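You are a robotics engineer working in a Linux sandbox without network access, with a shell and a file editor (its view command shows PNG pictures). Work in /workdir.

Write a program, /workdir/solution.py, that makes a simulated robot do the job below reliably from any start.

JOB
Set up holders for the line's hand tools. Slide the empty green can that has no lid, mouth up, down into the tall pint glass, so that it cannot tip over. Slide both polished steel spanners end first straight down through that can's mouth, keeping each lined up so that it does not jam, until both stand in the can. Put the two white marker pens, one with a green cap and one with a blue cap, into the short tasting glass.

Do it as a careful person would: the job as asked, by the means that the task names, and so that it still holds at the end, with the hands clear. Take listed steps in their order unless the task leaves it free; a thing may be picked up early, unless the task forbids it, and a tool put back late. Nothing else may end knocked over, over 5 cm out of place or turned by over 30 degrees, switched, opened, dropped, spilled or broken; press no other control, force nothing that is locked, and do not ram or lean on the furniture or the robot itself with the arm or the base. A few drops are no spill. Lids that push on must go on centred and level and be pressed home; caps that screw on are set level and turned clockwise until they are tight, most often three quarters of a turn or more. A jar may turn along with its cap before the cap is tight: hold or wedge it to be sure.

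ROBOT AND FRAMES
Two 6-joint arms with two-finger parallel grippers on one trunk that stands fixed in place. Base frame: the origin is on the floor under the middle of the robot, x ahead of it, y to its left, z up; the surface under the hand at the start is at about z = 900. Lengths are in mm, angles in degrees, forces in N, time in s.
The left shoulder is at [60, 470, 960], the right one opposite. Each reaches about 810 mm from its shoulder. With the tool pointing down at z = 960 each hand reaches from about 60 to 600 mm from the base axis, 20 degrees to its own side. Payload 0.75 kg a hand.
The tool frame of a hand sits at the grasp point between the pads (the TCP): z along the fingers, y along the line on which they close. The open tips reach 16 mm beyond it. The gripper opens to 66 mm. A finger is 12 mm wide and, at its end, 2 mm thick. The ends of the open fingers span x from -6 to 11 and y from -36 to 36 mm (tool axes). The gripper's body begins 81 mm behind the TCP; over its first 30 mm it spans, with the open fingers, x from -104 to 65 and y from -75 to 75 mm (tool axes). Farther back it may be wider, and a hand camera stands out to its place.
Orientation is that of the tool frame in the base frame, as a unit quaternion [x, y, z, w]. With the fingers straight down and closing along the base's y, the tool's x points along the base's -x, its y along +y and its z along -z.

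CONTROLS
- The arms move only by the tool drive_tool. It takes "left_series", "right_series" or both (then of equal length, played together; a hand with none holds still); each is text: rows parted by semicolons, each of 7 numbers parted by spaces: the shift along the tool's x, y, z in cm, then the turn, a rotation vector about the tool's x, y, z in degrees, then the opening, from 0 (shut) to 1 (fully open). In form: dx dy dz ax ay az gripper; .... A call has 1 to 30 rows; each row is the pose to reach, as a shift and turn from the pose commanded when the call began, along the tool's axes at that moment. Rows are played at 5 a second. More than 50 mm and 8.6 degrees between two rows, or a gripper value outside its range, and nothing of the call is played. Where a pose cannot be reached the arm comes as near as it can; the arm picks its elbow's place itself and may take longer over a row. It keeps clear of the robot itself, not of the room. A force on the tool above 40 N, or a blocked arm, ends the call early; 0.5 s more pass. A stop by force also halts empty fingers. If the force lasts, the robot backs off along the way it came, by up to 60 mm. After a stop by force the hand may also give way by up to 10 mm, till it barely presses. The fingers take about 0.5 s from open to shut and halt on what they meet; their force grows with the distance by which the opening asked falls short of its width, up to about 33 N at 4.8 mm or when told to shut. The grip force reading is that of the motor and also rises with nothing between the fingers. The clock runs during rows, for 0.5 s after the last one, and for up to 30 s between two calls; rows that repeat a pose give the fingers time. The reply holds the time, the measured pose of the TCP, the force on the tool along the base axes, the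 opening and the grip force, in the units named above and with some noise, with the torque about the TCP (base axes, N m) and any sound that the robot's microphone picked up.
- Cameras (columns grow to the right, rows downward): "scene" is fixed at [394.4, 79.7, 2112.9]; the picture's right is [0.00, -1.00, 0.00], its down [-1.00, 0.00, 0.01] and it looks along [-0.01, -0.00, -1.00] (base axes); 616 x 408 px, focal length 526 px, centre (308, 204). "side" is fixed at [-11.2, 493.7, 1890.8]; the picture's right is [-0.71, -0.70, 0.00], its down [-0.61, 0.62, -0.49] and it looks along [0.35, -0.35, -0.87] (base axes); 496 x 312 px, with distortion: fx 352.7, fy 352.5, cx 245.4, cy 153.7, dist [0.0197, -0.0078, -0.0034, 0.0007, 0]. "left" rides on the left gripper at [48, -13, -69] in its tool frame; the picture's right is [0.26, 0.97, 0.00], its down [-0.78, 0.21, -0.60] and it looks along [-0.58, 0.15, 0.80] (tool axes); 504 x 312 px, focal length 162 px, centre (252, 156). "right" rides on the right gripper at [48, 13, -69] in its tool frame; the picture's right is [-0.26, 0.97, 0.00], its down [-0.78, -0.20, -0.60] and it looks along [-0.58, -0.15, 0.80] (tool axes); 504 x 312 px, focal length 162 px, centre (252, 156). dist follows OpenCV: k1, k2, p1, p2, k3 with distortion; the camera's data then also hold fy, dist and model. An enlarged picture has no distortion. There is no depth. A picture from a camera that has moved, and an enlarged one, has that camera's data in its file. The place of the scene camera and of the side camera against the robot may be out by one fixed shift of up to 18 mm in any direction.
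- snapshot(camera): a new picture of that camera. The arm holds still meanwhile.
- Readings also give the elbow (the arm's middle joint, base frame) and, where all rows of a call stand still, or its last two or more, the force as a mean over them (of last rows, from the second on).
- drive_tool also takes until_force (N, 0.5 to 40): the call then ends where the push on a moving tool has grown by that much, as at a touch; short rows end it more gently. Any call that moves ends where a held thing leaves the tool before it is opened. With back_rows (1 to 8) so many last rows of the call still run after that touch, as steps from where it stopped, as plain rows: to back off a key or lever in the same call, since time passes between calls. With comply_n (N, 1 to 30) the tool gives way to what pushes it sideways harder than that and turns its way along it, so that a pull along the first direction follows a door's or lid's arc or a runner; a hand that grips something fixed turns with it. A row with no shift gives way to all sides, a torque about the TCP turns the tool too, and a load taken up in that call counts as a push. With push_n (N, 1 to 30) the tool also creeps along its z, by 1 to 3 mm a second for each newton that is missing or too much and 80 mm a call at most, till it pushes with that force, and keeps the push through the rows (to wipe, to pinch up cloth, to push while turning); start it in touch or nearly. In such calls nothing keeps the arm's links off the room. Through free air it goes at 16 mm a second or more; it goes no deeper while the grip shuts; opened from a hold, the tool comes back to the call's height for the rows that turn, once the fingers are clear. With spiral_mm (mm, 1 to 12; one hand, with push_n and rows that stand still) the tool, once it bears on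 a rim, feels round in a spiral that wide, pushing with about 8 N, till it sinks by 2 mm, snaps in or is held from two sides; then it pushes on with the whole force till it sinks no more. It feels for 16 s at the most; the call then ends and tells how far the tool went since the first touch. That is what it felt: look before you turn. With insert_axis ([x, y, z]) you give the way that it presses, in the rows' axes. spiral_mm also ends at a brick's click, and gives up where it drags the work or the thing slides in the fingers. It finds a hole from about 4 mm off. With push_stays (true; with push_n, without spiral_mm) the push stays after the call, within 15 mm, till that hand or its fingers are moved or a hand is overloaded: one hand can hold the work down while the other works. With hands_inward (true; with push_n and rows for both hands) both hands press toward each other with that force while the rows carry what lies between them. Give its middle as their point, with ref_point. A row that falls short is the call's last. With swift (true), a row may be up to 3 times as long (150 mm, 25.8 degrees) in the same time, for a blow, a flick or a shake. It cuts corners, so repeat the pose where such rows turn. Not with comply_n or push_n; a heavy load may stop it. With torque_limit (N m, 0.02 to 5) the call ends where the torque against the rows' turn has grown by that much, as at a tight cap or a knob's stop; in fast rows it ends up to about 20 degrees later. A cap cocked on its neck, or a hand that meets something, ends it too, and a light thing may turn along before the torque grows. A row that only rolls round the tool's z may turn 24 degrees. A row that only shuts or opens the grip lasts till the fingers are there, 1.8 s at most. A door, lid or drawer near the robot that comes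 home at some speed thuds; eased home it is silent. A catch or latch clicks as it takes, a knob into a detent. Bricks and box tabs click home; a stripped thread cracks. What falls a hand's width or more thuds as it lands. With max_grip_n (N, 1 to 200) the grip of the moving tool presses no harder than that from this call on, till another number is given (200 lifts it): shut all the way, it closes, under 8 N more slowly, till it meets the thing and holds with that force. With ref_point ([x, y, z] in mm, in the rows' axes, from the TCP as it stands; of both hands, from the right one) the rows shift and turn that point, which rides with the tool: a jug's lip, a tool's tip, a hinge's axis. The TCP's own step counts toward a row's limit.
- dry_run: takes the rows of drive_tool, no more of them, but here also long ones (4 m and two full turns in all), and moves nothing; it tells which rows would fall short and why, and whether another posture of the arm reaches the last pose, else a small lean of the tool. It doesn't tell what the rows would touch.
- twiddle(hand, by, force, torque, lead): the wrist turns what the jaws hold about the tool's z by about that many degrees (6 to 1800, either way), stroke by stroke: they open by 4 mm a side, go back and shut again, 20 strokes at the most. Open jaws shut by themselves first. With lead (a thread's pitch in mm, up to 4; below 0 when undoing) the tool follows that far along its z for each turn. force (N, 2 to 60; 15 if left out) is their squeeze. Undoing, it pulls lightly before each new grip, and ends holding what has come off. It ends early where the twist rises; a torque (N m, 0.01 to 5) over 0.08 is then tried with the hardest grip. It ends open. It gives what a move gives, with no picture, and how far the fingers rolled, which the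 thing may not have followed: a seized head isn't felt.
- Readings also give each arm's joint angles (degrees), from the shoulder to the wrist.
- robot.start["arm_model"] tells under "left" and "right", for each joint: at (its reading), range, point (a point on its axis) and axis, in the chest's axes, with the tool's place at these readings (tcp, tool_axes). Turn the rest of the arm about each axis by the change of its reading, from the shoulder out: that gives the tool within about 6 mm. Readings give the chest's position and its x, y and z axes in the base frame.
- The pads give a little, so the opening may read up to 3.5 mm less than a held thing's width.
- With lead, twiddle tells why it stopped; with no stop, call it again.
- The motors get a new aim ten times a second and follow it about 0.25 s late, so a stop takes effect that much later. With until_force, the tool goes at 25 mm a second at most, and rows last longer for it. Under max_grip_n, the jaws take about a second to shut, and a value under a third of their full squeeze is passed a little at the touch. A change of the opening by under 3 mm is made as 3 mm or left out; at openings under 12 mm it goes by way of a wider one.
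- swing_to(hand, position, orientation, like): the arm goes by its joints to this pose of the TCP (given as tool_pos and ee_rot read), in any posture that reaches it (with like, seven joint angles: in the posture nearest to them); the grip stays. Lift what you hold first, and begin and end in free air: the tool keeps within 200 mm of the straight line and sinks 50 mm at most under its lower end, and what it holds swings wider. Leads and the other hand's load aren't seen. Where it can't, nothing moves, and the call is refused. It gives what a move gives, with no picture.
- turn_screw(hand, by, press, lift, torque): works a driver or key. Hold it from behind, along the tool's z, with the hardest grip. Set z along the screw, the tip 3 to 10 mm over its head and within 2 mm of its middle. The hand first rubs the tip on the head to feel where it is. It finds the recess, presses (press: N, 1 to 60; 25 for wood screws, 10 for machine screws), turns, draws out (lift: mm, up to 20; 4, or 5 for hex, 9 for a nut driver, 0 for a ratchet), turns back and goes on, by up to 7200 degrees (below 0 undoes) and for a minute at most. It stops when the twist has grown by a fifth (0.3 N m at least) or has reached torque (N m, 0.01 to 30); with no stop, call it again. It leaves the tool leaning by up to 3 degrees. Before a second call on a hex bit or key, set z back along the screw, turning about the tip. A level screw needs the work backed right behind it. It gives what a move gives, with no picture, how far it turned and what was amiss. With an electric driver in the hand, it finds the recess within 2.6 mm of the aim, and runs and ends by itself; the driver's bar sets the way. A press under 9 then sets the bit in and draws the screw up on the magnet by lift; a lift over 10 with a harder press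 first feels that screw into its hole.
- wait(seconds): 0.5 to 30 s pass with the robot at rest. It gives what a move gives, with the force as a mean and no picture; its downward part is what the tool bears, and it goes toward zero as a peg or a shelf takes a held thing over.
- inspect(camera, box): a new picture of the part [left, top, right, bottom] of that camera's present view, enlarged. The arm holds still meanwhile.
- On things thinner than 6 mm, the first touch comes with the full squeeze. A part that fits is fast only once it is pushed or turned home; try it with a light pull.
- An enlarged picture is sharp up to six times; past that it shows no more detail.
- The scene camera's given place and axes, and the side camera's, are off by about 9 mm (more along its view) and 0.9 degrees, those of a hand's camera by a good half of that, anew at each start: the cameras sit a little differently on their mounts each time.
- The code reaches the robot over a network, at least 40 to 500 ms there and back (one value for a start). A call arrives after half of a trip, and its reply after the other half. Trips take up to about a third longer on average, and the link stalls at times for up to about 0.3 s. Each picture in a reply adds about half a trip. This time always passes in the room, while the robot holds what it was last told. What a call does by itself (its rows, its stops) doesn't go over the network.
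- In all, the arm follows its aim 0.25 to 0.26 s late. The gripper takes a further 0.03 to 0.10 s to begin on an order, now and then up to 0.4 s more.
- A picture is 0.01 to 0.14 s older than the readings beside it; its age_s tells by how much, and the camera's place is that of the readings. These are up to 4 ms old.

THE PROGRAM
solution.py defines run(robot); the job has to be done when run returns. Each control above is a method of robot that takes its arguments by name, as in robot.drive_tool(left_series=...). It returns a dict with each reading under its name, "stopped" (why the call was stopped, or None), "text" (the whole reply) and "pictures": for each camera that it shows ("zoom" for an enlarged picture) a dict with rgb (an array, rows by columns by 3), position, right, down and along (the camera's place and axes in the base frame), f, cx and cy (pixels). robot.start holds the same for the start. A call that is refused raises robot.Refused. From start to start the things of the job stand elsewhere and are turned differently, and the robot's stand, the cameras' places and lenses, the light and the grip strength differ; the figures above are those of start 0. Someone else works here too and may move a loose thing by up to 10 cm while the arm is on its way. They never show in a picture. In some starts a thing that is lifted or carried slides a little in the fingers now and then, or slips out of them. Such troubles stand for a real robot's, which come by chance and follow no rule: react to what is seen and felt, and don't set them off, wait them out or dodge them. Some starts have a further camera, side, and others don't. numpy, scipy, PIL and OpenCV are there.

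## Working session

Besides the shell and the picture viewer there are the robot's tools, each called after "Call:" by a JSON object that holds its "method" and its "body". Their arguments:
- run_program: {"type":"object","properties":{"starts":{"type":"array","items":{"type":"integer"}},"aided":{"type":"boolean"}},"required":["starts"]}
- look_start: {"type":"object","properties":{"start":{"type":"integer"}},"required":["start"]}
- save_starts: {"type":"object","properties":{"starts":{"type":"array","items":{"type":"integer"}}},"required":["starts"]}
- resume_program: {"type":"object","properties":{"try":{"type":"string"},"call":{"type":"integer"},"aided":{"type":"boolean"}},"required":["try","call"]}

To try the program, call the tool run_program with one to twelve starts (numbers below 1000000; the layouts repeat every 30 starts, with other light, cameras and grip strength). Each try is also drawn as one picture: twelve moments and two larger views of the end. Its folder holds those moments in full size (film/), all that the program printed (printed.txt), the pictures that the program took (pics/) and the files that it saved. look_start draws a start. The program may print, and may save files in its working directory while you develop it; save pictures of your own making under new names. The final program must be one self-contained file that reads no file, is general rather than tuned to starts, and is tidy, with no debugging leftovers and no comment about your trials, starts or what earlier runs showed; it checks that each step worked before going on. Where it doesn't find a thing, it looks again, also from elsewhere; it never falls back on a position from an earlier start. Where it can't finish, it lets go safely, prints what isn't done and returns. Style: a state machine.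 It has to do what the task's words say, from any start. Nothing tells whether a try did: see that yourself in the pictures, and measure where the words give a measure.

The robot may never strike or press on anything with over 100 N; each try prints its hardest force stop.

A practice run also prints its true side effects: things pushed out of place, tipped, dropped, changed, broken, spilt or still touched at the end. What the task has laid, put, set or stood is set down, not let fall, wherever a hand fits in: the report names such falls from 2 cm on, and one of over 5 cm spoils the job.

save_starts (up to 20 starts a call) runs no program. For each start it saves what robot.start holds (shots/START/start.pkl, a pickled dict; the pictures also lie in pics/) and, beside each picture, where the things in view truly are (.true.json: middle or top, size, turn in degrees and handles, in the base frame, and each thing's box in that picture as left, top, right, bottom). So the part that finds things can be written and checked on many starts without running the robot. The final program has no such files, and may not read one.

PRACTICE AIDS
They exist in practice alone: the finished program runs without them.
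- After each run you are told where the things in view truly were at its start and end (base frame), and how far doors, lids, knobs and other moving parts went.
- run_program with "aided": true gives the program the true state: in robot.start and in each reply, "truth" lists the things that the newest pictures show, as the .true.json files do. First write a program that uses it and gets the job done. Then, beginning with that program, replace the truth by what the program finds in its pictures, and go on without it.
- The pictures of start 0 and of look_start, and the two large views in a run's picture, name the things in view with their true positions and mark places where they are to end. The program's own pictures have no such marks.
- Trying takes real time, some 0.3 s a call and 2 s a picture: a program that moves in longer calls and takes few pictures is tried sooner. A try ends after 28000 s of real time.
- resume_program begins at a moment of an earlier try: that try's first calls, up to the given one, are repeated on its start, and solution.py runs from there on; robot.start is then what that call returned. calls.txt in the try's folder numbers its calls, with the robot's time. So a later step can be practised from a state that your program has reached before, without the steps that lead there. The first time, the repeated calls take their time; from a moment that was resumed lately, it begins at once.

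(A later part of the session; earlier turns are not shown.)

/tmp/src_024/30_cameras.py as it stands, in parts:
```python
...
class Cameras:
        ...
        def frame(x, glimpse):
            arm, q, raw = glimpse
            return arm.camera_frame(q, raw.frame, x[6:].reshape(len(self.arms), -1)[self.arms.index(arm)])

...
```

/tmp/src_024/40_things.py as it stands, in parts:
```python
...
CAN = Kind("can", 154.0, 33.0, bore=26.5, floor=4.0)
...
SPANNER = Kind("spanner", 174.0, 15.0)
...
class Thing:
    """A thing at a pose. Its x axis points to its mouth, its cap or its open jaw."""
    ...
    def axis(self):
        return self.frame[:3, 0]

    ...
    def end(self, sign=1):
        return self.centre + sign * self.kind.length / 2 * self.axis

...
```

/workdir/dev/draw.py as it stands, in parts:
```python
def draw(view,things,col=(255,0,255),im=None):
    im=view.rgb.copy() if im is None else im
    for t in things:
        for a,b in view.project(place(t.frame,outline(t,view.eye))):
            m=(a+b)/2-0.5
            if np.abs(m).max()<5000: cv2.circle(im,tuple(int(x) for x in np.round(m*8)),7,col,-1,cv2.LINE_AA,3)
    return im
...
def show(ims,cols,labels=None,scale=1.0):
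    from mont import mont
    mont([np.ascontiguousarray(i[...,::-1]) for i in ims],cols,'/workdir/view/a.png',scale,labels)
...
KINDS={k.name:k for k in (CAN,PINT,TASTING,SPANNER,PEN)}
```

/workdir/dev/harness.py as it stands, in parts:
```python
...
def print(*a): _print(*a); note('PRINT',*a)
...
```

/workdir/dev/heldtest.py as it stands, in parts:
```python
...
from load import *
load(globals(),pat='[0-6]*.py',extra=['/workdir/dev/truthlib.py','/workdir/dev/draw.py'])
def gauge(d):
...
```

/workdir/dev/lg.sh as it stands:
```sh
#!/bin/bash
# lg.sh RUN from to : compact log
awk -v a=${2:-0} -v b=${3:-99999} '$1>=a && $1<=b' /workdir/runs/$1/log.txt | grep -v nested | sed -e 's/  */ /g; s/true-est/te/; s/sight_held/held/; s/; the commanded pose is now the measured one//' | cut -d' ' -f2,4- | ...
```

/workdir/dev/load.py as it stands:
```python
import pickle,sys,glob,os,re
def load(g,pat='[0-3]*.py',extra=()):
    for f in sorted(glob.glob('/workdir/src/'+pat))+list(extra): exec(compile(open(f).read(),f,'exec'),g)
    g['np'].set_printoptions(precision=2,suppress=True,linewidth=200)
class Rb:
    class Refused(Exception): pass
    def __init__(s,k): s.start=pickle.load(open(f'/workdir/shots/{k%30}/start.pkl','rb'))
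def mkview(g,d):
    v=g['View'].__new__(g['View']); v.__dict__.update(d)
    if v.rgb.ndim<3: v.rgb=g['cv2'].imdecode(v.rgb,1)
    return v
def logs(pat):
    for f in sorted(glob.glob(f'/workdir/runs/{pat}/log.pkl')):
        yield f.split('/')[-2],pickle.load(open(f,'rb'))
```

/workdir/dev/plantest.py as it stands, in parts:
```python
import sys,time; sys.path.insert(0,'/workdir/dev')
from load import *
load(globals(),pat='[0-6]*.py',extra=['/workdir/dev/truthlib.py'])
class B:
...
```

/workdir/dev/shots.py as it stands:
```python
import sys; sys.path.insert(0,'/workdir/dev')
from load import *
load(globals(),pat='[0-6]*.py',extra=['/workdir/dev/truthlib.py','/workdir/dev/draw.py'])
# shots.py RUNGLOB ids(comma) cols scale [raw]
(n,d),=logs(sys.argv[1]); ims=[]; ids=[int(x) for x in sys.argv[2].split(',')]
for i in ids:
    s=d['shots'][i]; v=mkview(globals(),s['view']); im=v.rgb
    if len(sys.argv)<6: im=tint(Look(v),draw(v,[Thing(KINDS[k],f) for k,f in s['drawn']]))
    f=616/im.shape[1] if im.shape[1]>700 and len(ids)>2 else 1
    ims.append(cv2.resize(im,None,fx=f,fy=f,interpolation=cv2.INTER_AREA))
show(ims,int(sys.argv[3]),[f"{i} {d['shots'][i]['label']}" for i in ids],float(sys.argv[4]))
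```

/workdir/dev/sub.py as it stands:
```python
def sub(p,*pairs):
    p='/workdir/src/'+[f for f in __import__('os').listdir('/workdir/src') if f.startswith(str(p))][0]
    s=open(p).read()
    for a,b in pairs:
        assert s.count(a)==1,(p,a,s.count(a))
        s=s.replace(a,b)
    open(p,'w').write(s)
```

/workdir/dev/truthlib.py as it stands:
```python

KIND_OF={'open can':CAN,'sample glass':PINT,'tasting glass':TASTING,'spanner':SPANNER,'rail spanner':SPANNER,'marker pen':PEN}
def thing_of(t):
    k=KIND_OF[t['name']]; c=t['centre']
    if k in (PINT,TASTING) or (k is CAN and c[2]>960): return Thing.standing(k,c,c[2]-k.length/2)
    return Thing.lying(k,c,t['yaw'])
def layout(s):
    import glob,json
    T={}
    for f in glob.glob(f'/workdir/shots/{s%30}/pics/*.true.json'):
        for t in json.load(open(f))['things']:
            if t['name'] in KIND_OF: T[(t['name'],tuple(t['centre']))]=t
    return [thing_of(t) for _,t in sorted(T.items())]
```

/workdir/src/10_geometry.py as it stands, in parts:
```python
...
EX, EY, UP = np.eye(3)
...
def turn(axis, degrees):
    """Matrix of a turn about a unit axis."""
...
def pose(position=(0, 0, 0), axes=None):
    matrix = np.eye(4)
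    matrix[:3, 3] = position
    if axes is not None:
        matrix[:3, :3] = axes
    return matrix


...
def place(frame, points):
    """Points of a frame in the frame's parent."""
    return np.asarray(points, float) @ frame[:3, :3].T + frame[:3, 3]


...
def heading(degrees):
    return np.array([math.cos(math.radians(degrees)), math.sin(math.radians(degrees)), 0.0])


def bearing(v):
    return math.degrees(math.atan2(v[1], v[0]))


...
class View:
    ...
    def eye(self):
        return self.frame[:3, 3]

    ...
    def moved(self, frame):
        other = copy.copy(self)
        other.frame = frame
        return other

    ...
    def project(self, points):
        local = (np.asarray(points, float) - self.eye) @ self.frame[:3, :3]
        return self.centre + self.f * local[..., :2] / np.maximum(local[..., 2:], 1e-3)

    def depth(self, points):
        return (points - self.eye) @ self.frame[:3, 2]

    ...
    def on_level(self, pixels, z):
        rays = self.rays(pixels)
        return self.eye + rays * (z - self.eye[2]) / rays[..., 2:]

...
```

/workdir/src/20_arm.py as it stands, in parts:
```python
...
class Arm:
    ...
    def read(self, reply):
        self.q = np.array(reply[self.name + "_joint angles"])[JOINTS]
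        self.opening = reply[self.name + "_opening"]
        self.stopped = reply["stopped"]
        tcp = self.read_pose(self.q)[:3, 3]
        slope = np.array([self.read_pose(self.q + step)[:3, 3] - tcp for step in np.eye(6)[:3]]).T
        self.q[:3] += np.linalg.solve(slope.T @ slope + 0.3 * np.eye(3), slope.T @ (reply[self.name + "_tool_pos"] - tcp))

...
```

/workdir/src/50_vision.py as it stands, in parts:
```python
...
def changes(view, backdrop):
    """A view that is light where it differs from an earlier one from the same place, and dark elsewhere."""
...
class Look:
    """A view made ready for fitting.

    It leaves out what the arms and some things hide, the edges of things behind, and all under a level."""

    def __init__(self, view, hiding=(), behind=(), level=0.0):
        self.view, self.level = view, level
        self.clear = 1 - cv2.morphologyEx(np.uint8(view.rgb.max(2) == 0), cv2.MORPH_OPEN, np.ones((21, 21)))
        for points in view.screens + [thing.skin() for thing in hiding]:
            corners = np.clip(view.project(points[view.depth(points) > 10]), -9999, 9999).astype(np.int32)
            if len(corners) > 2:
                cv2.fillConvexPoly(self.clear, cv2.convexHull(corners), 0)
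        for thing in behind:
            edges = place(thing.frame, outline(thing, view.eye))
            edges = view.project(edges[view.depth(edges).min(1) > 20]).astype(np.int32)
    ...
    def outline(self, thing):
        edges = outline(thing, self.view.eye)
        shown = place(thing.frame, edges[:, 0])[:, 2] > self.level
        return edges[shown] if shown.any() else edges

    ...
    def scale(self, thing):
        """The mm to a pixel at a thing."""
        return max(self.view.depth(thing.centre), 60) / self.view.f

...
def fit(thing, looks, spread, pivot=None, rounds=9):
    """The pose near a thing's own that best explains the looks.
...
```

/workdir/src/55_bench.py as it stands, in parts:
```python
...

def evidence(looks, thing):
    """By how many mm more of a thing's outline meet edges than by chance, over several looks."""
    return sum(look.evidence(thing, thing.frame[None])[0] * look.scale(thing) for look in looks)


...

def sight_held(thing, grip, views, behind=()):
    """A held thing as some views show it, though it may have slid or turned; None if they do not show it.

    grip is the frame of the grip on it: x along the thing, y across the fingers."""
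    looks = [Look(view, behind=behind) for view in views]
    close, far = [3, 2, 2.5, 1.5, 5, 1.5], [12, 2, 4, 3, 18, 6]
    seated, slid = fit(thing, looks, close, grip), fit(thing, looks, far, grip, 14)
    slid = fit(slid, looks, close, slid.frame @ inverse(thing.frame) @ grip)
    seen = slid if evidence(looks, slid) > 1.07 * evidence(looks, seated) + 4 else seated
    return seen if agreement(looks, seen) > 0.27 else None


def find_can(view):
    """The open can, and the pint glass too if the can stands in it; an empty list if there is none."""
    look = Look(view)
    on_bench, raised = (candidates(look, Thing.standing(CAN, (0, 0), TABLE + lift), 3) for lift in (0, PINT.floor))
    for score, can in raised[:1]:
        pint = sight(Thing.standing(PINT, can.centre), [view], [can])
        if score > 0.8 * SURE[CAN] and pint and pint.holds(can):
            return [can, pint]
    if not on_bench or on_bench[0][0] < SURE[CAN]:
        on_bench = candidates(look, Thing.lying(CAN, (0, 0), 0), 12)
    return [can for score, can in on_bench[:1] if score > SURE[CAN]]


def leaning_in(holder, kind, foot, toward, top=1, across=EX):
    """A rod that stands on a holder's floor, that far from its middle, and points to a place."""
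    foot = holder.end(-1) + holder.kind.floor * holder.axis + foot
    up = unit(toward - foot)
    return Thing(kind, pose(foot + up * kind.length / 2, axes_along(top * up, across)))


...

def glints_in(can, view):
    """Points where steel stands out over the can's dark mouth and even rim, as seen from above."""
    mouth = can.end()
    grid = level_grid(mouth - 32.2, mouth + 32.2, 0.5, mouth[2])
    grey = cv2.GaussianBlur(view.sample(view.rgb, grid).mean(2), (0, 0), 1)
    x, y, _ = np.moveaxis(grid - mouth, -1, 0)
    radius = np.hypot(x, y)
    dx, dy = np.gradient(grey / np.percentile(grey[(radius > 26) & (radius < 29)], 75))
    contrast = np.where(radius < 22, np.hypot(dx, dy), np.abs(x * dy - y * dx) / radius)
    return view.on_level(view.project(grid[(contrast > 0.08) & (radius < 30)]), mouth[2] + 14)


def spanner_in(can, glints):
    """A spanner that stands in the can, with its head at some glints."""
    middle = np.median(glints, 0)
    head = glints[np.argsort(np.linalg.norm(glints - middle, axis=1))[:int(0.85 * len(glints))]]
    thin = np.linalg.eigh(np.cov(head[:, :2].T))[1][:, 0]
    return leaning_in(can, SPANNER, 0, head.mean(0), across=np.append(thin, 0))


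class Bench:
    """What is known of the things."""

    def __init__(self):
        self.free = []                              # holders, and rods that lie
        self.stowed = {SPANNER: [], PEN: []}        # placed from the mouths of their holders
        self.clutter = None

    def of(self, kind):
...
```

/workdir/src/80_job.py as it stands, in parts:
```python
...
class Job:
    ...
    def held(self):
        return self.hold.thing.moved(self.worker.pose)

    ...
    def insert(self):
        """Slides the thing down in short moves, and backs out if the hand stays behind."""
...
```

```bash
cd /workdir && dev/lg.sh 025_start11 0 130; echo; dev/lg.sh 025_start17 0 330 | grep -v 'sight .* [cp][ai]n m' | grep -v SURVEY | head -75
```

```text
9 sight [0] NONE pint glass
9 search 0 [('can', 0.59), ('pin', 0.59), ('tas', 0.67), ('pen', 0.71), ('pen', 0.62), ('spa', 0.56), ('spa', 0.34)] missing []
9 SURVEY 
9 CHOOSE can left top 1 pitch 82 cost 0.7
12 sight [1] can m[0.55] d[-0. 0. 0.] a0 te [-3.3 -0.6 0. ] tilt 0
18 sight [2] can m[0.5] d[ 0.1 -0. 0. ] a0 te [-3.4 -0.6 0. ] tilt 0
21 APPROACH miss [ 0.1 -0.1 -0.4] op 66.0 F [2.3, -2.2, -0.6]
23 STOP drive_tool stopped in row 7 (left hand): the held thing left the tool
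23 PRINT grasp: the left arm was stopped: stopped in row 7 (left hand): the held thing left the tool
23 GRASP miss [-0.8 -0.8 18.1] op 45.9 F [-0.7, 2.3, -1.4]
28 RECOVER 
39 sight [3] NONE pint glass
39 search 3 [('pin', 0.59), ('tas', 0.67), ('pen', 0.72), ('pen', 0.63), ('spa', 0.56), ('spa', 0.34), ('can', 0.59)] missing []
39 SURVEY 
39 CHOOSE can left top 1 pitch 82 cost 0.7
42 sight [4] can m[0.55] d[0. 0. 0.] a0 te [-3.4 -1.1 0. ] tilt 0
46 sight [5] can m[0.48] d[ 0. -0. 0.] a0 te [-3.4 -1. 0. ] tilt 0
50 APPROACH miss [-1.1 -0.7 -0.4] op 65.7 F [-5.6, 7.8, 1.6]
52 STOP drive_tool stopped in row 9 (left hand): the held thing left the tool
52 PRINT grasp: the left arm was stopped: stopped in row 9 (left hand): the held thing left the tool
52 GRASP miss [-0.5 -0.3 4.8] op 30.4 F [1.8, -0.2, -0.5]
57 RECOVER 
68 search 6 [('pin', 0.59), ('tas', 0.66), ('pen', 0.71), ('pen', 0.63), ('spa', 0.56), ('spa', 0.34), ('can', 0.36)] missing []
68 SURVEY 
68 CHOOSE pen right top -1 pitch 74 cost 0.4
71 sight [7] pen m[0.55] d[ 0.7 -0.2 0. ] a0 te [-4. -1.5 0. ] tilt 0
79 sight [8] pen m[0.58] d[-0.6 0.5 0. ] a0 te [-3.4 -2. 0. ] tilt 0
82 APPROACH miss [-0.6 0.3 -0.9] op 38.0 F [-6.3, -11.9, -2.0]
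84 GRASP miss [ 0.2 -0.4 -2. ] op 15.8 F [-1.1, -3.1, -7.5]
89 sight [9, 10] tas m[0.57, 0.62] d[ 0.2 0.3 -0.8] a0 te [-3.3 -1.3 0.8] tilt 0
92 CARRY yaw 51 lane [0. 0. 0.] drop 0 cost 0.9 wrist 23 look -97
96 held [11, 12, 13, 14] pen m[0.55, 0.56, 0.28, 0.53] d[ 0. -0.7 -2.1] a1 te [-4.9 -0.6 0. ] tilt 91
96 sight [12, 13] tas m[0.58, 0.62] d[0. 0. 0.] a0 te [-3.3 -1.3 0.8] tilt 0
96 off [array([ 1., 2., -9.]), array([ 1., 2., -33.])] cost 0.8 drop 0
106 held [15, 16, 17, 18] pen m[0.62, 0.55, 0.38, 0.5] d[ 0.2 -1.1 -3.3] a1 te [-5.2 -0.2 1.4] tilt 91
106 sight [16, 17] tas m[0.56, 0.61] d[0. 0. 0.] a0 te [-3.3 -1.3 0.8] tilt 0
106 off [array([-2., 3., -5.]), array([ -2., 3., -29.])] cost 0.7 drop 0
116 held [19, 20, 21, 22] pen m[0.64, 0.55, 0.39, 0.51] d[ 0.1 -0.8 -2.5] a1 te [-5.1 -1.1 0.9] tilt 91
116 sight [20, 21] tas m[0.54, 0.61] d[0. 0. 0.] a0 te [-3.3 -1.3 0.8] tilt 0
116 off [array([-1., -1., -3.]), array([ -1., -1., -27.])] cost 0.8 drop 0
126 held [23, 24, 25, 26] pen m[0.59, 0.63, 0.41, 0.62] d[-0.1 -1.1 -2. ] a1 te [-4.9 -0.4 -0. ] tilt 90
126 sight [24, 25] tas m[0.55, 0.62] d[0. 0. 0.] a0 te [-3.3 -1.3 0.8] tilt 0
126 off [array([ 1., 0., 25.]), array([1., 0., 1.])] cost 0.8 drop 0
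126 ALIGN yaw 51 lane [0. 0. 0.] drop 0 cost 0.8 wrist 20 look -97

6 sight [0] NONE pint glass
6 search 0 [('can', 0.59), ('pin', 0.6), ('tas', 0.77), ('pen', 0.65), ('pen', 0.52), ('spa', 0.58), ('spa', 0.58)] missing []
6 CHOOSE can left top 1 pitch 90 cost 0.7
19 APPROACH miss [-0.7 -0.2 2.1] op 66.0 F [1.8, -0.3, 0.8]
21 GRASP miss [ 0.2 -1.3 -0.9] op 58.5 F [1.1, 0.6, -3.7]
29 CARRY yaw -38 lane [0. 0. 0.] drop 0 cost 4.5 wrist 16 look 82
33 held [5, 6, 7, 8] can m[0.57, 0.36, 0.42, 0.43] d[-2.4 1.2 -2.5] a6 te [-0.6 2. 0.1] tilt 13
33 off [array([ -4., 2., -13.]), array([ -4., 2., -37.])] cost 8.5 drop 0
45 held [9, 10, 11, 12] can m[0.57, 0.39, 0.41, 0.25] d[-2.5 1.5 -2.2] a6 te [-0.6 2.1 -0.7] tilt 7
45 off [array([ -1., -2., -11.]), array([ -1., -2., -35.])] cost 8.8 drop 0
54 held [13, 14, 15, 16] can m[0.59, 0.41, 0.38, 0.37] d[-2.9 1.4 -2.7] a6 te [-0.3 1.9 -0. ] tilt 6
54 off [array([ 1., 2., -0.]), array([ 1., 2., -24.])] cost 8.7 drop 0
63 held [17, 18, 19, 20] can m[0.53, 0.36, 0.42, 0.33] d[-2.4 1.5 -2.7] a6 te [-0.6 1.8 0.6] tilt 6
63 off [array([-1., -2., 23.]), array([-1., -2., -1.])] cost 8.7 drop 0
63 ALIGN yaw -38 lane [0. 0. 0.] drop 0 cost 8.7 wrist 21 look 82
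76 INSERT lags [-5, -4, -5, -8, -4, 1, -3, -5, -2, -5, -3, -3, -3] op 56.4 miss [ 0.6 -2.4 -2.7]
79 RELEASE 
83 VERIFY 
91 search 23 [('tas', 0.77), ('pen', 0.66), ('pen', 0.53), ('spa', 0.58), ('spa', 0.58), ('pin', 0.56), ('can', 0.48)] missing []
91 CHOOSE spanner left top -1 pitch 90 cost 0.0
94 sight [24] spa m[0.43] d[0. 0. 0.] a0 te [-1. 0.5 -0.5] tilt 1
101 sight [25] spa m[0.37] d[ 0. -0.5 0. ] a1 te [-1. 1. -0.5] tilt 1
104 APPROACH miss [-0.1 -0. -0.1] op 40.0 F [0.0, 0.1, -5.5]
106 GRASP miss [-1.9 -0.1 -6.1] op 18.0 F [-5.2, 0.4, -8.6]
112 STOP drive_tool stopped in row 7 (left hand): the held thing left the tool
112 PRINT carry: the left arm was stopped: stopped in row 7 (left hand): the held thing left the tool
112 CARRY yaw -38 lane [0. 0. 0.] drop 4 cost 4.1 wrist 70 look 68
117 RECOVER 
127 search 28 [('tas', 0.78), ('pen', 0.65), ('pen', 0.53), ('spa', 0.57), ('pin', 0.56), ('can', 0.48), ('spa', 0.58)] missing []
127 CHOOSE spanner left top 1 pitch 90 cost 0.0
130 sight [29] spa m[0.58] d[-0.5 0.4 0. ] a0 te [-2.1 0.7 -0.5] tilt 179
134 sight [30] spa m[0.53] d[0.1 0.3 0. ] a0 te [-2.1 0.4 -0.5] tilt 179
137 APPROACH miss [ 0.5 -0.2 -0.1] op 50.0 F [-4.6, 2.7, -4.6]
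139 GRASP miss [ 1.3 -0.5 -0.3] op 28.7 F [-0.5, -0.3, -6.0]
147 CARRY yaw -38 lane [0. 0. 0.] drop 8 cost 4.4 wrist 20 look 82
151 held [33, 34, 35, 36] spa m[0.67, 0.39, 0.17, 0.49] d[ 7. -3.8 -0.3] a5 te [-1.2 0.4 0.7] tilt 79
151 off [array([-13., -5., -6.]), array([-13., -5., -30.])] cost 5.0 drop 2
161 held [37, 38, 39, 40] spa m[0.69, 0.41, 0.21, 0.47] d[ 6.9 -4.1 -1.8] a5 te [-1.6 0.9 1.1] tilt 84
161 off [array([-0., 0., -1.]), array([ 0., 0., -25.])] cost 5.3 drop 2
169 held [41, 42, 43, 44] spa m[0.67, 0.47, 0.08, 0.45] d[ 6. -3.4 -1. ] a5 te [-0.3 1. 0.4] tilt 85
169 off [array([-0., 1., 23.]), array([-0., 1., -1.])] cost 5.3 drop 2
169 ALIGN yaw -38 lane [0. 0. 0.] drop 2 cost 5.3 wrist 24 look 82
186 INSERT lags [-6, -1, -2, -3, -2, 0, -3, -5, -3, -3, -3, -5, -7, -3, -5, -4, -5] op 28.7 miss [ 1.7 -2.5 -5.1]
189 RELEASE 
193 glints_in 633
193 VERIFY 
201 search 47 [('tas', 0.78), ('pen', 0.65), ('pen', 0.53), ('spa', 0.57), ('pin', 0.58), ('can', 0.48)] missing []
201 CHOOSE spanner left top -1 pitch 74 cost 0.4
204 sight [48] spa m[0.49] d[-0.3 0.2 0. ] a0 te [-1.1 2. -0.5] tilt 1
212 sight [49] spa m[0.41] d[0. 0. 0.] a0 te [-1.1 2. -0.5] tilt 1
215 APPROACH miss [ 0.3 0.2 -0.2] op 39.8 F [-6.7, -0.4, -3.0]
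217 GRASP miss [ 1.8 -0.5 1. ] op 18.0 F [-0.1, 1.3, -6.2]
225 CARRY yaw -26 lane [4.2 4.3 0. ] drop 22 cost 65.1 wrist 20 look 71
229 held [52, 53, 54, 55] spa m[0.72, 0.45, 0.15, 0.6] d[ 1.1 -2.3 -1.6] a1 te [-1.3 1.3 1.2] tilt 105
229 off [array([ 1., 3., -2.]), array([ 1., 2., -39.])] cost 51.2 drop 20
239 held [56, 57, 58, 59] spa m[0.72, 0.46, 0.18, 0.54] d[ 1.1 -1.9 -0.8] a1 te [-0.5 0.8 0. ] tilt 106
239 off [array([ 0., -1., -4.]), array([ 0., -2., -41.])] cost 51.1 drop 20
244 held [60, 61, 62, 63] spa m[0.75, 0.49, 0.29, 0.58] d[ 0.6 -2.3 -1. ] a1 te [-1.3 1.4 0.3] tilt 102
244 off [array([-0., 2., 38.]), array([-0., 1., 1.])] cost 51.2 drop 20
244 ALIGN yaw -26 lane [4.2 4.3 0. ] drop 20 cost 51.2 wrist 19 look 71
260 INSERT lags [-3, -4, -2, -2, -1, -3, -3, -2, -6, -5, 3, 5, 3, 4, 0, 2] op 18.0 miss [-0.8 -1.2 2.2]
263 RELEASE 
267 glints_in 892
267 VERIFY 
275 search 66 [('tas', 0.78), ('pen', 0.65), ('pen', 0.53), ('pin', 0.48), ('can', 0.43)] missing []
275 CHOOSE pen right top -1 pitch 90 cost 0.0
278 sight [67] pen m[0.59] d[ 1.9 -1.7 0. ] a0 te [-0.2 3.5 0. ] tilt 0
285 sight [68] NONE pen
286 sight [69] NONE pen
286 PRINT approach: the pen is no longer where it was
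286 APPROACH miss [-0.3 0.7 -0.8] op 38.1 F [4.3, 3.6, 4.8]
289 RECOVER 
297 sight [70] NONE pen
297 search 70 [('tas', 0.77), ('pen', 0.53), ('pin', 0.48), ('can', 0.43), ('pen', 0.65)] missing []
297 CHOOSE pen right top 1 pitch 90 cost 0.0
```

View /workdir/runs/025_start11/film.png

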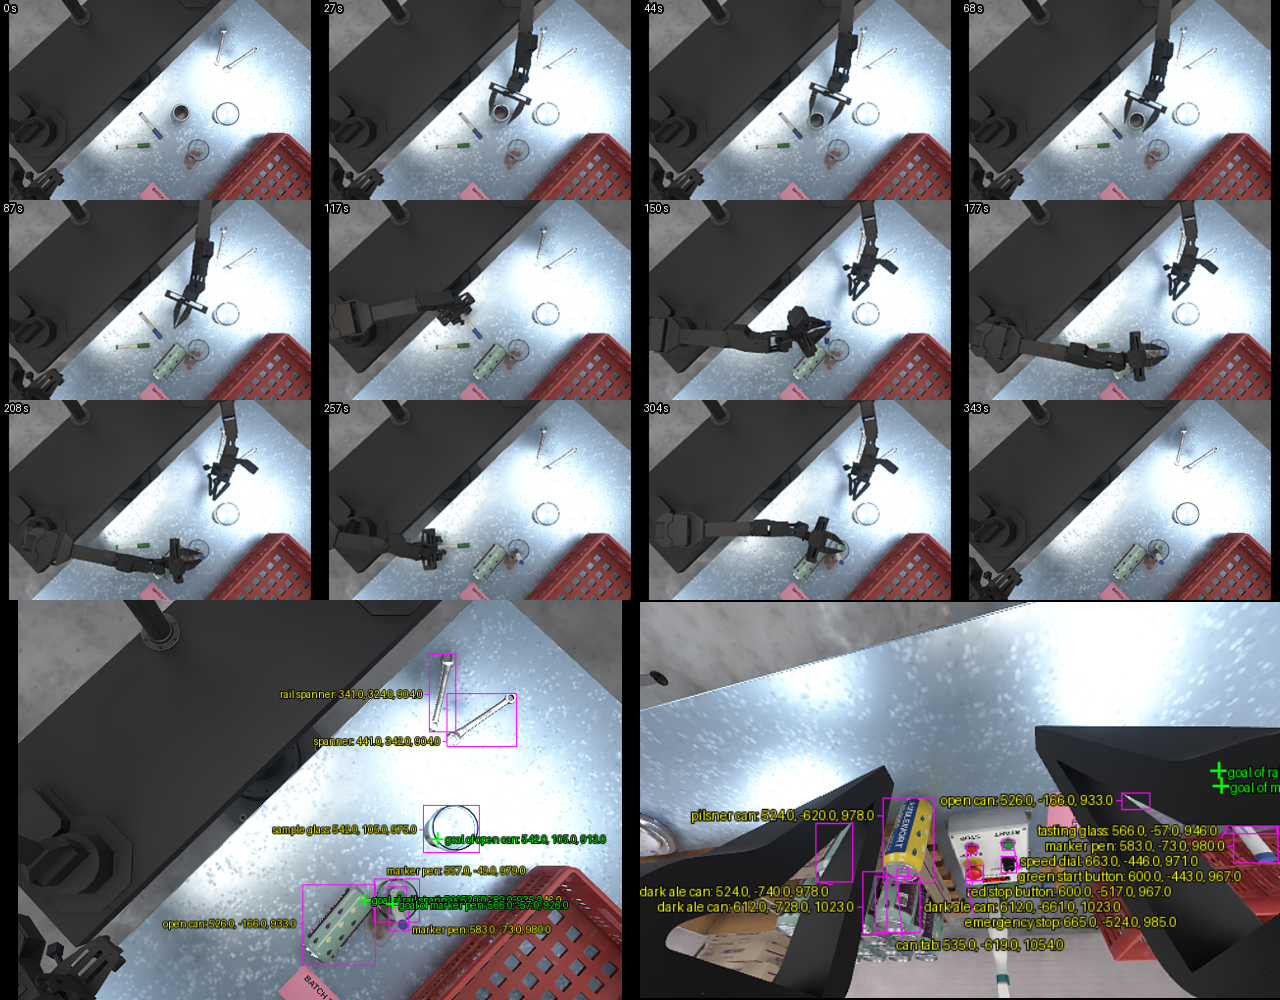

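```bash
cd /workdir && dev/lg.sh 025_start9 90 300 | grep -v 'sight .* [cp][ai]n m' | grep -E 'held|off|CHOOSE|CARRY|INSERT|glints|PRINT' | head -30;  python3 dev/shots.py 025_start17 33,34,45,46,52,53,64,65 4 0.9
```

```text
103 CARRY yaw -39 lane [0. 0. 0.] drop 2 cost 1.0 wrist 31 look 87
107 held [24, 25, 26, 27] spa m[0.65, 0.46, 0.08, 0.39] d[ 1.1 1.2 -1. ] a1 te [ 7.5 -9.5 1.9] tilt 91
107 off [array([ 1., -1., -9.]), array([ 1., -2., -33.])] cost 1.1 drop 2
116 held [28, 29, 30, 31] spa m[0.69, 0.48, 0.04, 0.47] d[ 1.2 0.9 -0.9] a1 te [ 7.4 -9.8 1. ] tilt 90
116 off [array([-1., -0., 1.]), array([ -1., -1., -23.])] cost 1.1 drop 2
126 held [32, 33, 34, 35] spa m[0.69, 0.47, 0.05, 0.48] d[ 1.4 1.2 -1.4] a1 te [ 7.6 -9.8 2.3] tilt 90
126 off [array([ 0., -1., 23.]), array([ 0., -2., -1.])] cost 1.1 drop 2
143 INSERT lags [1, 1, 0, 2, 1, 3, 1, 2, 4, 3, 0, -1, -1, 1, 3, 0, 0] op 18.0 miss [ 0.6 -1. 0.2]
150 glints_in 529
161 CHOOSE spanner left top -1 pitch 90 cost 0.0
183 CARRY yaw -39 lane [-11. 0.2 0. ] drop 4 cost 1.1 wrist 24 look 87
187 held [43, 44, 45, 46] spa m[0.7, 0.46, 0.13, 0.46] d[ 2.2 0.2 -1.1] a1 te [ 7.2 -9.5 0.4] tilt 90
187 off [array([-1., -0., -8.]), array([ -3., -1., -44.])] cost 1.1 drop 4
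197 held [47, 48, 49, 50] spa m[0.64, 0.4, 0.09, 0.46] d[2.1 0.3 0.4] a1 te [ 8. -9.4 -1.3] tilt 88
197 off [array([ 1., 3., 34.]), array([-0., 2., -2.])] cost 1.4 drop 6
214 INSERT lags [1, -1, 1, -1, -2, -1, -1, 0, 0, 2, -2, -2, -5, -6, -5, -4, -5] op 18.0 miss [ 1.1 -1.9 -4.9]
221 glints_in 851
232 CHOOSE pen right top 1 pitch 90 cost 0.0
256 CARRY yaw 41 lane [0. 0. 0.] drop 0 cost 0.5 wrist 25 look -90
260 held [58, 59, 60, 61] pen m[0.56, 0.53, 0.46, 0.44] d[-0.7 -0.8 -1.1] a1 te [ 2.9 -10. 1.8] tilt 91
260 off [array([ -1., 1., -11.]), array([ -1., 1., -35.])] cost 0.5 drop 0
268 held [62, 63, 64, 65] pen m[0.6, 0.59, 0.38, 0.42] d[-1.1 -1.1 -0.3] a2 te [ 3.2 -10.6 1.4] tilt 90
268 off [array([-0., -1., -1.]), array([ -0., -1., -25.])] cost 0.5 drop 0
274 held [66, 67, 68, 69] pen m[0.68, 0.64, 0.43, 0.53] d[-1.2 -1.4 -1.7] a2 te [ 2.6 -10.1 2.3] tilt 90
274 off [array([-1., 1., 25.]), array([-1., 1., 1.])] cost 0.5 drop 0
285 INSERT lags [0, 1, -1, 0, 0, -2, -3, -2, 0, -1, -3] op 18.2 miss [-1.2 0.4 -2.7]
```

View /workdir/view/a.png

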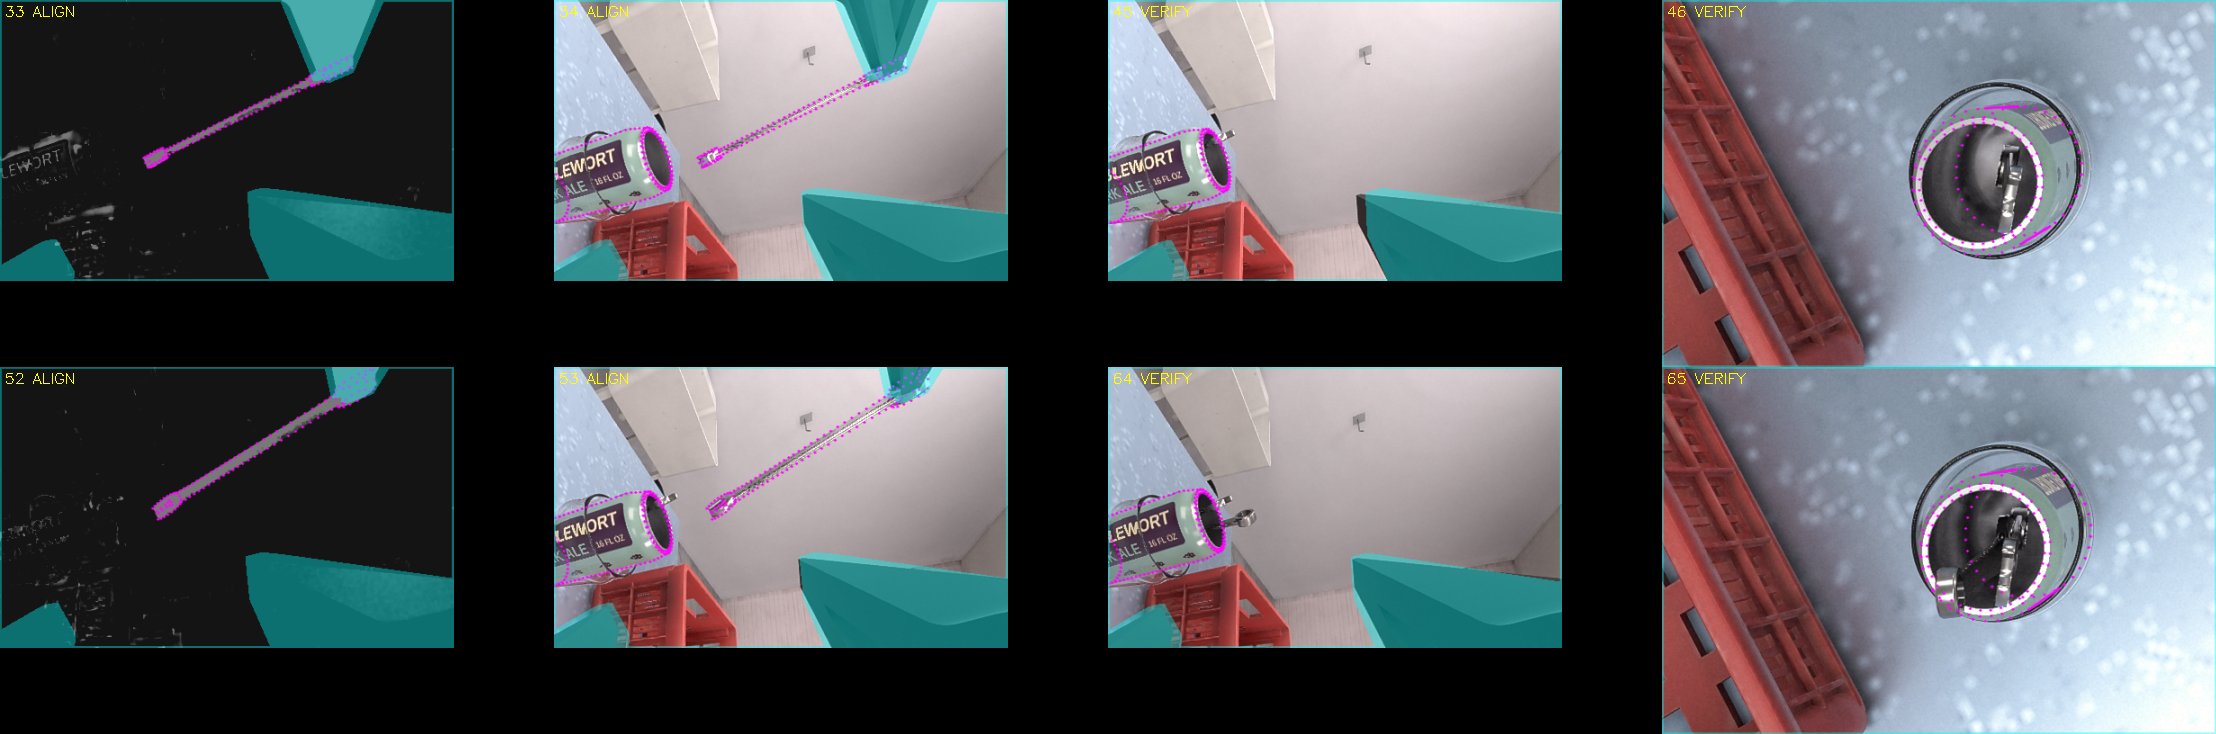

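```bash
cd /workdir && cat > /tmp/e.py <<'E'
import sys,re; sys.path.insert(0,'/workdir/dev')
from sub import sub
s=open('/workdir/src/55_bench.py').read()
a=s.index('def glints_in'); b=s.index('class Bench:')
s=s[:a]+'''def spanner_in(can, views, placed):
    """A spanner that was placed in the can, as some views show it at rest; None if they do not show it."""
    looks, mouth = [Look(view, behind=[can], level=can.top[2], shaft=can) for view in views], can.end()
    foot, top = (placed.foot - can.foot) * [1, 1, 0], math.copysign(1, placed.axis[2])
    guesses = [leaning_in(can, SPANNER, foot, mouth + (23 - 7 * abs(heading(twist)[1])) * heading(way), top, heading(way + twist))
               for way in range(0, 360, 15) for twist in range(0, 360, 30)]
    guesses.sort(key=lambda guess: -evidence(looks, guess, 2.0))
    fits = [fit(guess, looks, [3, 3, 3, 12, 3, 3], pose(guess.top, guess.frame[:3, :3]), 7) for guess in guesses[:8]]
    seen = max(fits, key=lambda guess: evidence(looks, guess))
    return seen if evidence(looks, seen) > 25 else None


'''+s[b:]
open('/workdir/src/55_bench.py','w').write(s)
sub(55,('''def evidence(looks, thing):
    """By how many mm more of a thing's outline meet edges than by chance, over several looks."""
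    return sum(look.evidence(thing, thing.frame[None])[0] * look.scale(thing) for look in looks)''',
'''def evidence(looks, thing, blur=0.1):
    """By how many mm more of a thing's outline meet edges than by chance, over several looks."""
    return sum(look.evidence(thing, thing.frame[None], blur / look.scale(thing))[0] * look.scale(thing) for look in looks)'''))
sub(50,('''    It leaves out what the arms and some things hide, the edges of things behind, and all under a level."""

    def __init__(self, view, hiding=(), behind=(), level=0.0):
        self.view, self.level = view, level''','''    It leaves out what the arms and some things hide, the edges of things behind, and all under a level,
    except through the mouth of a holder that is given as a shaft."""

    def __init__(self, view, hiding=(), behind=(), level=0.0, shaft=None):
        self.view, self.level, self.shaft = view, level, shaft'''),
('''        shown = place(thing.frame, edges[:, 0])[:, 2] > self.level
''','''        points = place(thing.frame, edges[:, 0])
        shown = points[:, 2] > self.level
        if self.shaft:
            crossings = self.view.on_level(self.view.project(points), self.level)
            shown |= np.linalg.norm(crossings - self.shaft.top, axis=1) < self.shaft.kind.bore
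'''))
E
python3 /tmp/e.py; cat > dev/intest.py <<'E'
"""intest.py RUNGLOB : spanner_in on logged views"""
import sys,time; sys.path.insert(0,'/workdir/dev')
from load import *
load(globals(),pat='[0-6]*.py',extra=['/workdir/dev/truthlib.py','/workdir/dev/draw.py'])
ims=[];lab=[]
for n,d in logs(sys.argv[1]):
    back=held=None
    for c in d['calls']:
        if c['state']=='CARRY' and c['name']=='sight' and c['res']: back=c
        if c['name']=='sight_held' and c['res']: held=Thing(KINDS[c['res'][0][0]],c['res'][0][1])
        if c['state']=='VERIFY' and c['name']=='sight' and c['res'] and c['res'][0][0]=='can' and held.kind is SPANNER:
            can=Thing(CAN,c['res'][0][1]); V=[mkview(globals(),d['shots'][i]['view']) for i in c['ids']]; B=[mkview(globals(),d['shots'][i]['view']) for i in back['ids']]
            placed=held.moved(pose((can.foot-held.foot)*UP)); views=[changes(v,b) for v,b in zip(V,B)]+V[1:]; t0=time.time()
            r=spanner_in(can,views,placed); tr=d['shots'][c['ids'][0]]['truth']
            tc=np.array([t['centre'] for t in tr if t['name']=='open can'][0]); sp=[np.array(t['centre'])-tc+can.centre for t in tr if KIND_OF.get(t['name']) is SPANNER and t['centre'][2]>1000]
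            L=[Look(view, behind=[can], level=can.top[2], shaft=can) for view in views]
            R=turn(UP,bearing(d['calls'][[i for i,x in enumerate(d['calls']) if x is c][0]-2]['arg'][:3,2]) if 0 else bearing(can.centre-[60,470,0]))
            print(n,len(sp),'NONE' if r is None else f"ev {[round(float(evidence([l],r))) for l in L]} err {min((p-r.centre for p in sp),key=np.linalg.norm).round()} head {((r.top-can.top)@R).round()} foot {((r.foot-can.foot)@R).round()[:2]}",f'{time.time()-t0:.1f}s')
            for v in (views[0],views[1],V[1]):
                im=draw(v,[r] if r else []); p=v.project(can.top+10*UP); h=int(45*v.f/v.depth(can.top))
                im=cv2.getRectSubPix(im,(2*h,2*h),tuple(map(float,p))); ims.append(cv2.resize(im,(200,200))); lab.append(n[9:])
show(ims,9,lab,1.0)
E
python3 dev/intest.py '025*'
```

```text
025_start17 1 ev [34, 24, 46] err [ 1. -2.  0.] head [-15.  17.  22.] foot [ 2. -5.] 0.5s
025_start17 2 ev [16, 0, 33] err [-1.  1. -2.] head [-18.  -8.  23.] foot [13. 19.] 0.5s
025_start9 1 ev [9, 18, 12] err [ 42. -13.  -1.] head [-29. -11.  23.] foot [-29. -14.] 0.5s
025_start9 2 ev [28, -8, 21] err [ 0. -1. -4.] head [19. 11. 25.] foot [-8.  0.] 0.5s
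```

View /workdir/view/a.png

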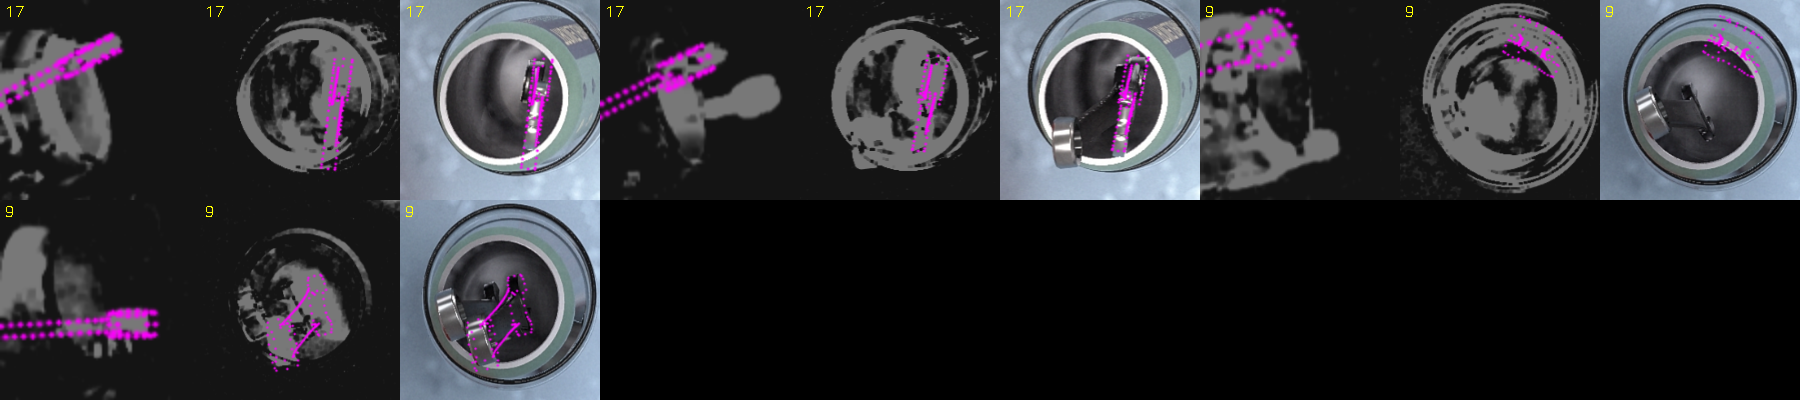

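```bash
cd /workdir && cat > dev/intest.py <<'E'
"""intest.py RUNGLOB [count] : spanner_in on logged views"""
import sys,time; sys.path.insert(0,'/workdir/dev')
from load import *
load(globals(),pat='[0-6]*.py',extra=['/workdir/dev/truthlib.py','/workdir/dev/draw.py'])
ims=[];lab=[]; want=int(sys.argv[2]) if len(sys.argv)>2 else 1
for n,d in logs(sys.argv[1]):
    held=None; first=[]
    for c in d.get('calls',[]):
        if c['name']=='sight_held' and c['res']: held=Thing(KINDS[c['res'][0][0]],c['res'][0][1]); yaw=bearing(c['arg'][:3,2])
        if c['state']=='VERIFY' and c['name']=='sight' and c['res'] and c['res'][0][0]=='can' and held:
            can=Thing(CAN,c['res'][0][1]); V=sorted([mkview(globals(),d['shots'][i]['view']) for i in c['ids']],key=lambda v:v.eye[2])
            tr=d['shots'][c['ids'][0]]['truth']
            tc=np.array([t['centre'] for t in tr if t['name']=='open can'][0]); sp=[np.array(t['centre'])-tc+can.centre for t in tr if KIND_OF.get(t['name']) is SPANNER and t['centre'][2]>1000]
            if len(sp)>want: continue
            R=turn(UP,yaw); t0=time.time()
            placed=leaning_in(can,SPANNER,0*EX,can.top,np.sign(held.axis[2]))
            r=spanner_in(can,V,placed,first)
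            if len(sp)==1 and r: first=[r.moved(pose())]
            if len(sp)!=want: continue
            L=[Look(view, behind=[can]+first*(want==2), level=can.top[2], shaft=can) for view in V]
            print(n,len(sp),'NONE' if r is None else f"top{np.sign(r.axis[2]):+.0f} ev {[round(float(evidence([l],r))) for l in L]} err {min((p-r.centre for p in sp),key=np.linalg.norm,default=0*EX).round()} head {((r.top-can.top)@R).round()} foot {((r.foot-can.foot)@R).round()[:2]}",f'{time.time()-t0:.1f}s')
            for v in V:
                im=draw(v,[r] if r else []); p=v.project(can.top+10*UP); h=int(42*v.f/v.depth(can.top))
                im=cv2.getRectSubPix(im,(2*h,2*h),tuple(map(float,p))); ims.append(cv2.resize(im,(190,190))); lab.append(n[9:])
show(ims,10,lab,1.0)
E
python3 - <<'E'
import sys; sys.path.insert(0,'/workdir/dev')
from sub import sub
sub(55,('def spanner_in(can, views, placed):','def spanner_in(can, views, placed, earlier):'),('Look(view, behind=[can], level','Look(view, behind=[can, *earlier], level'),('> 25 else None','> -25 else None'))
E
python3 dev/intest.py '02[345]*' 1
```

```text
023_start2 1 top-1 ev [22, 14] err [-1.  1. -2.] head [-16. -10.  24.] foot [8. 4.] 0.3s
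023_start4 1 top-1 ev [2, 21] err [ 2. -9. -1.] head [-24.   7.  22.] foot [-10.  -1.] 0.3s
023_start5 1 top-1 ev [13, 33] err [-1. -1. -0.] head [25.  1. 23.] foot [-3. -4.] 0.3s
023_start7 1 top-1 ev [0, 11] err [9. 6. 3.] head [  9. -24.  19.] foot [2. 5.] 0.3s
024_start10 1 top-1 ev [6, 26] err [-2. -1.  3.] head [25. -1. 19.] foot [6. 5.] 0.3s
024_start11 1 top-1 ev [31, 21] err [ 1.  1. -3.] head [  2. -21.  25.] foot [4. 2.] 0.3s
024_start12 1 top-1 ev [-6, 27] err [ 5. -7.  1.] head [22.  1. 21.] foot [-10.  -0.] 0.3s
024_start13 1 top-1 ev [13, 25] err [ 2. -1. -0.] head [24.  5. 22.] foot [ 1. -9.] 0.3s
024_start14 1 top-1 ev [13, 9] err [3. 4. 4.] head [ 21. -17.  18.] foot [ 1. -3.] 0.3s
024_start15 1 top-1 ev [6, 12] err [-5.  1.  3.] head [24.  0. 20.] foot [11.  2.] 0.3s
024_start16 1 top-1 ev [9, 23] err [ 7. -2. -2.] head [22. -8. 24.] foot [-6. -3.] 0.3s
024_start17 1 top-1 ev [23, 39] err [-2. -2.  3.] head [-24.   7.  18.] foot [ 6. -1.] 0.3s
024_start21 1 top-1 ev [2, 10] err [ 5. -4. -2.] head [17. -7. 24.] foot [-2. -1.] 0.3s
024_start25 1 top-1 ev [10, 30] err [ 2. -2.  1.] head [22. -6. 21.] foot [-1.  2.] 0.3s
024_start8 1 top+1 ev [11, 37] err [-2. -4.  1.] head [-20.   5.  21.] foot [8. 3.] 0.3s
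024_start9 1 top-1 ev [7, 30] err [-2.  0.  2.] head [22.  9. 21.] foot [8. 2.] 0.3s
025_start17 1 top+1 ev [9, 46] err [ 1. -2.  1.] head [-18.  13.  21.] foot [ 3. -4.] 0.3s
025_start9 1 top-1 ev [10, 31] err [ 2. -2. -1.] head [24.  0. 22.] foot [-1. -4.] 0.3s
```

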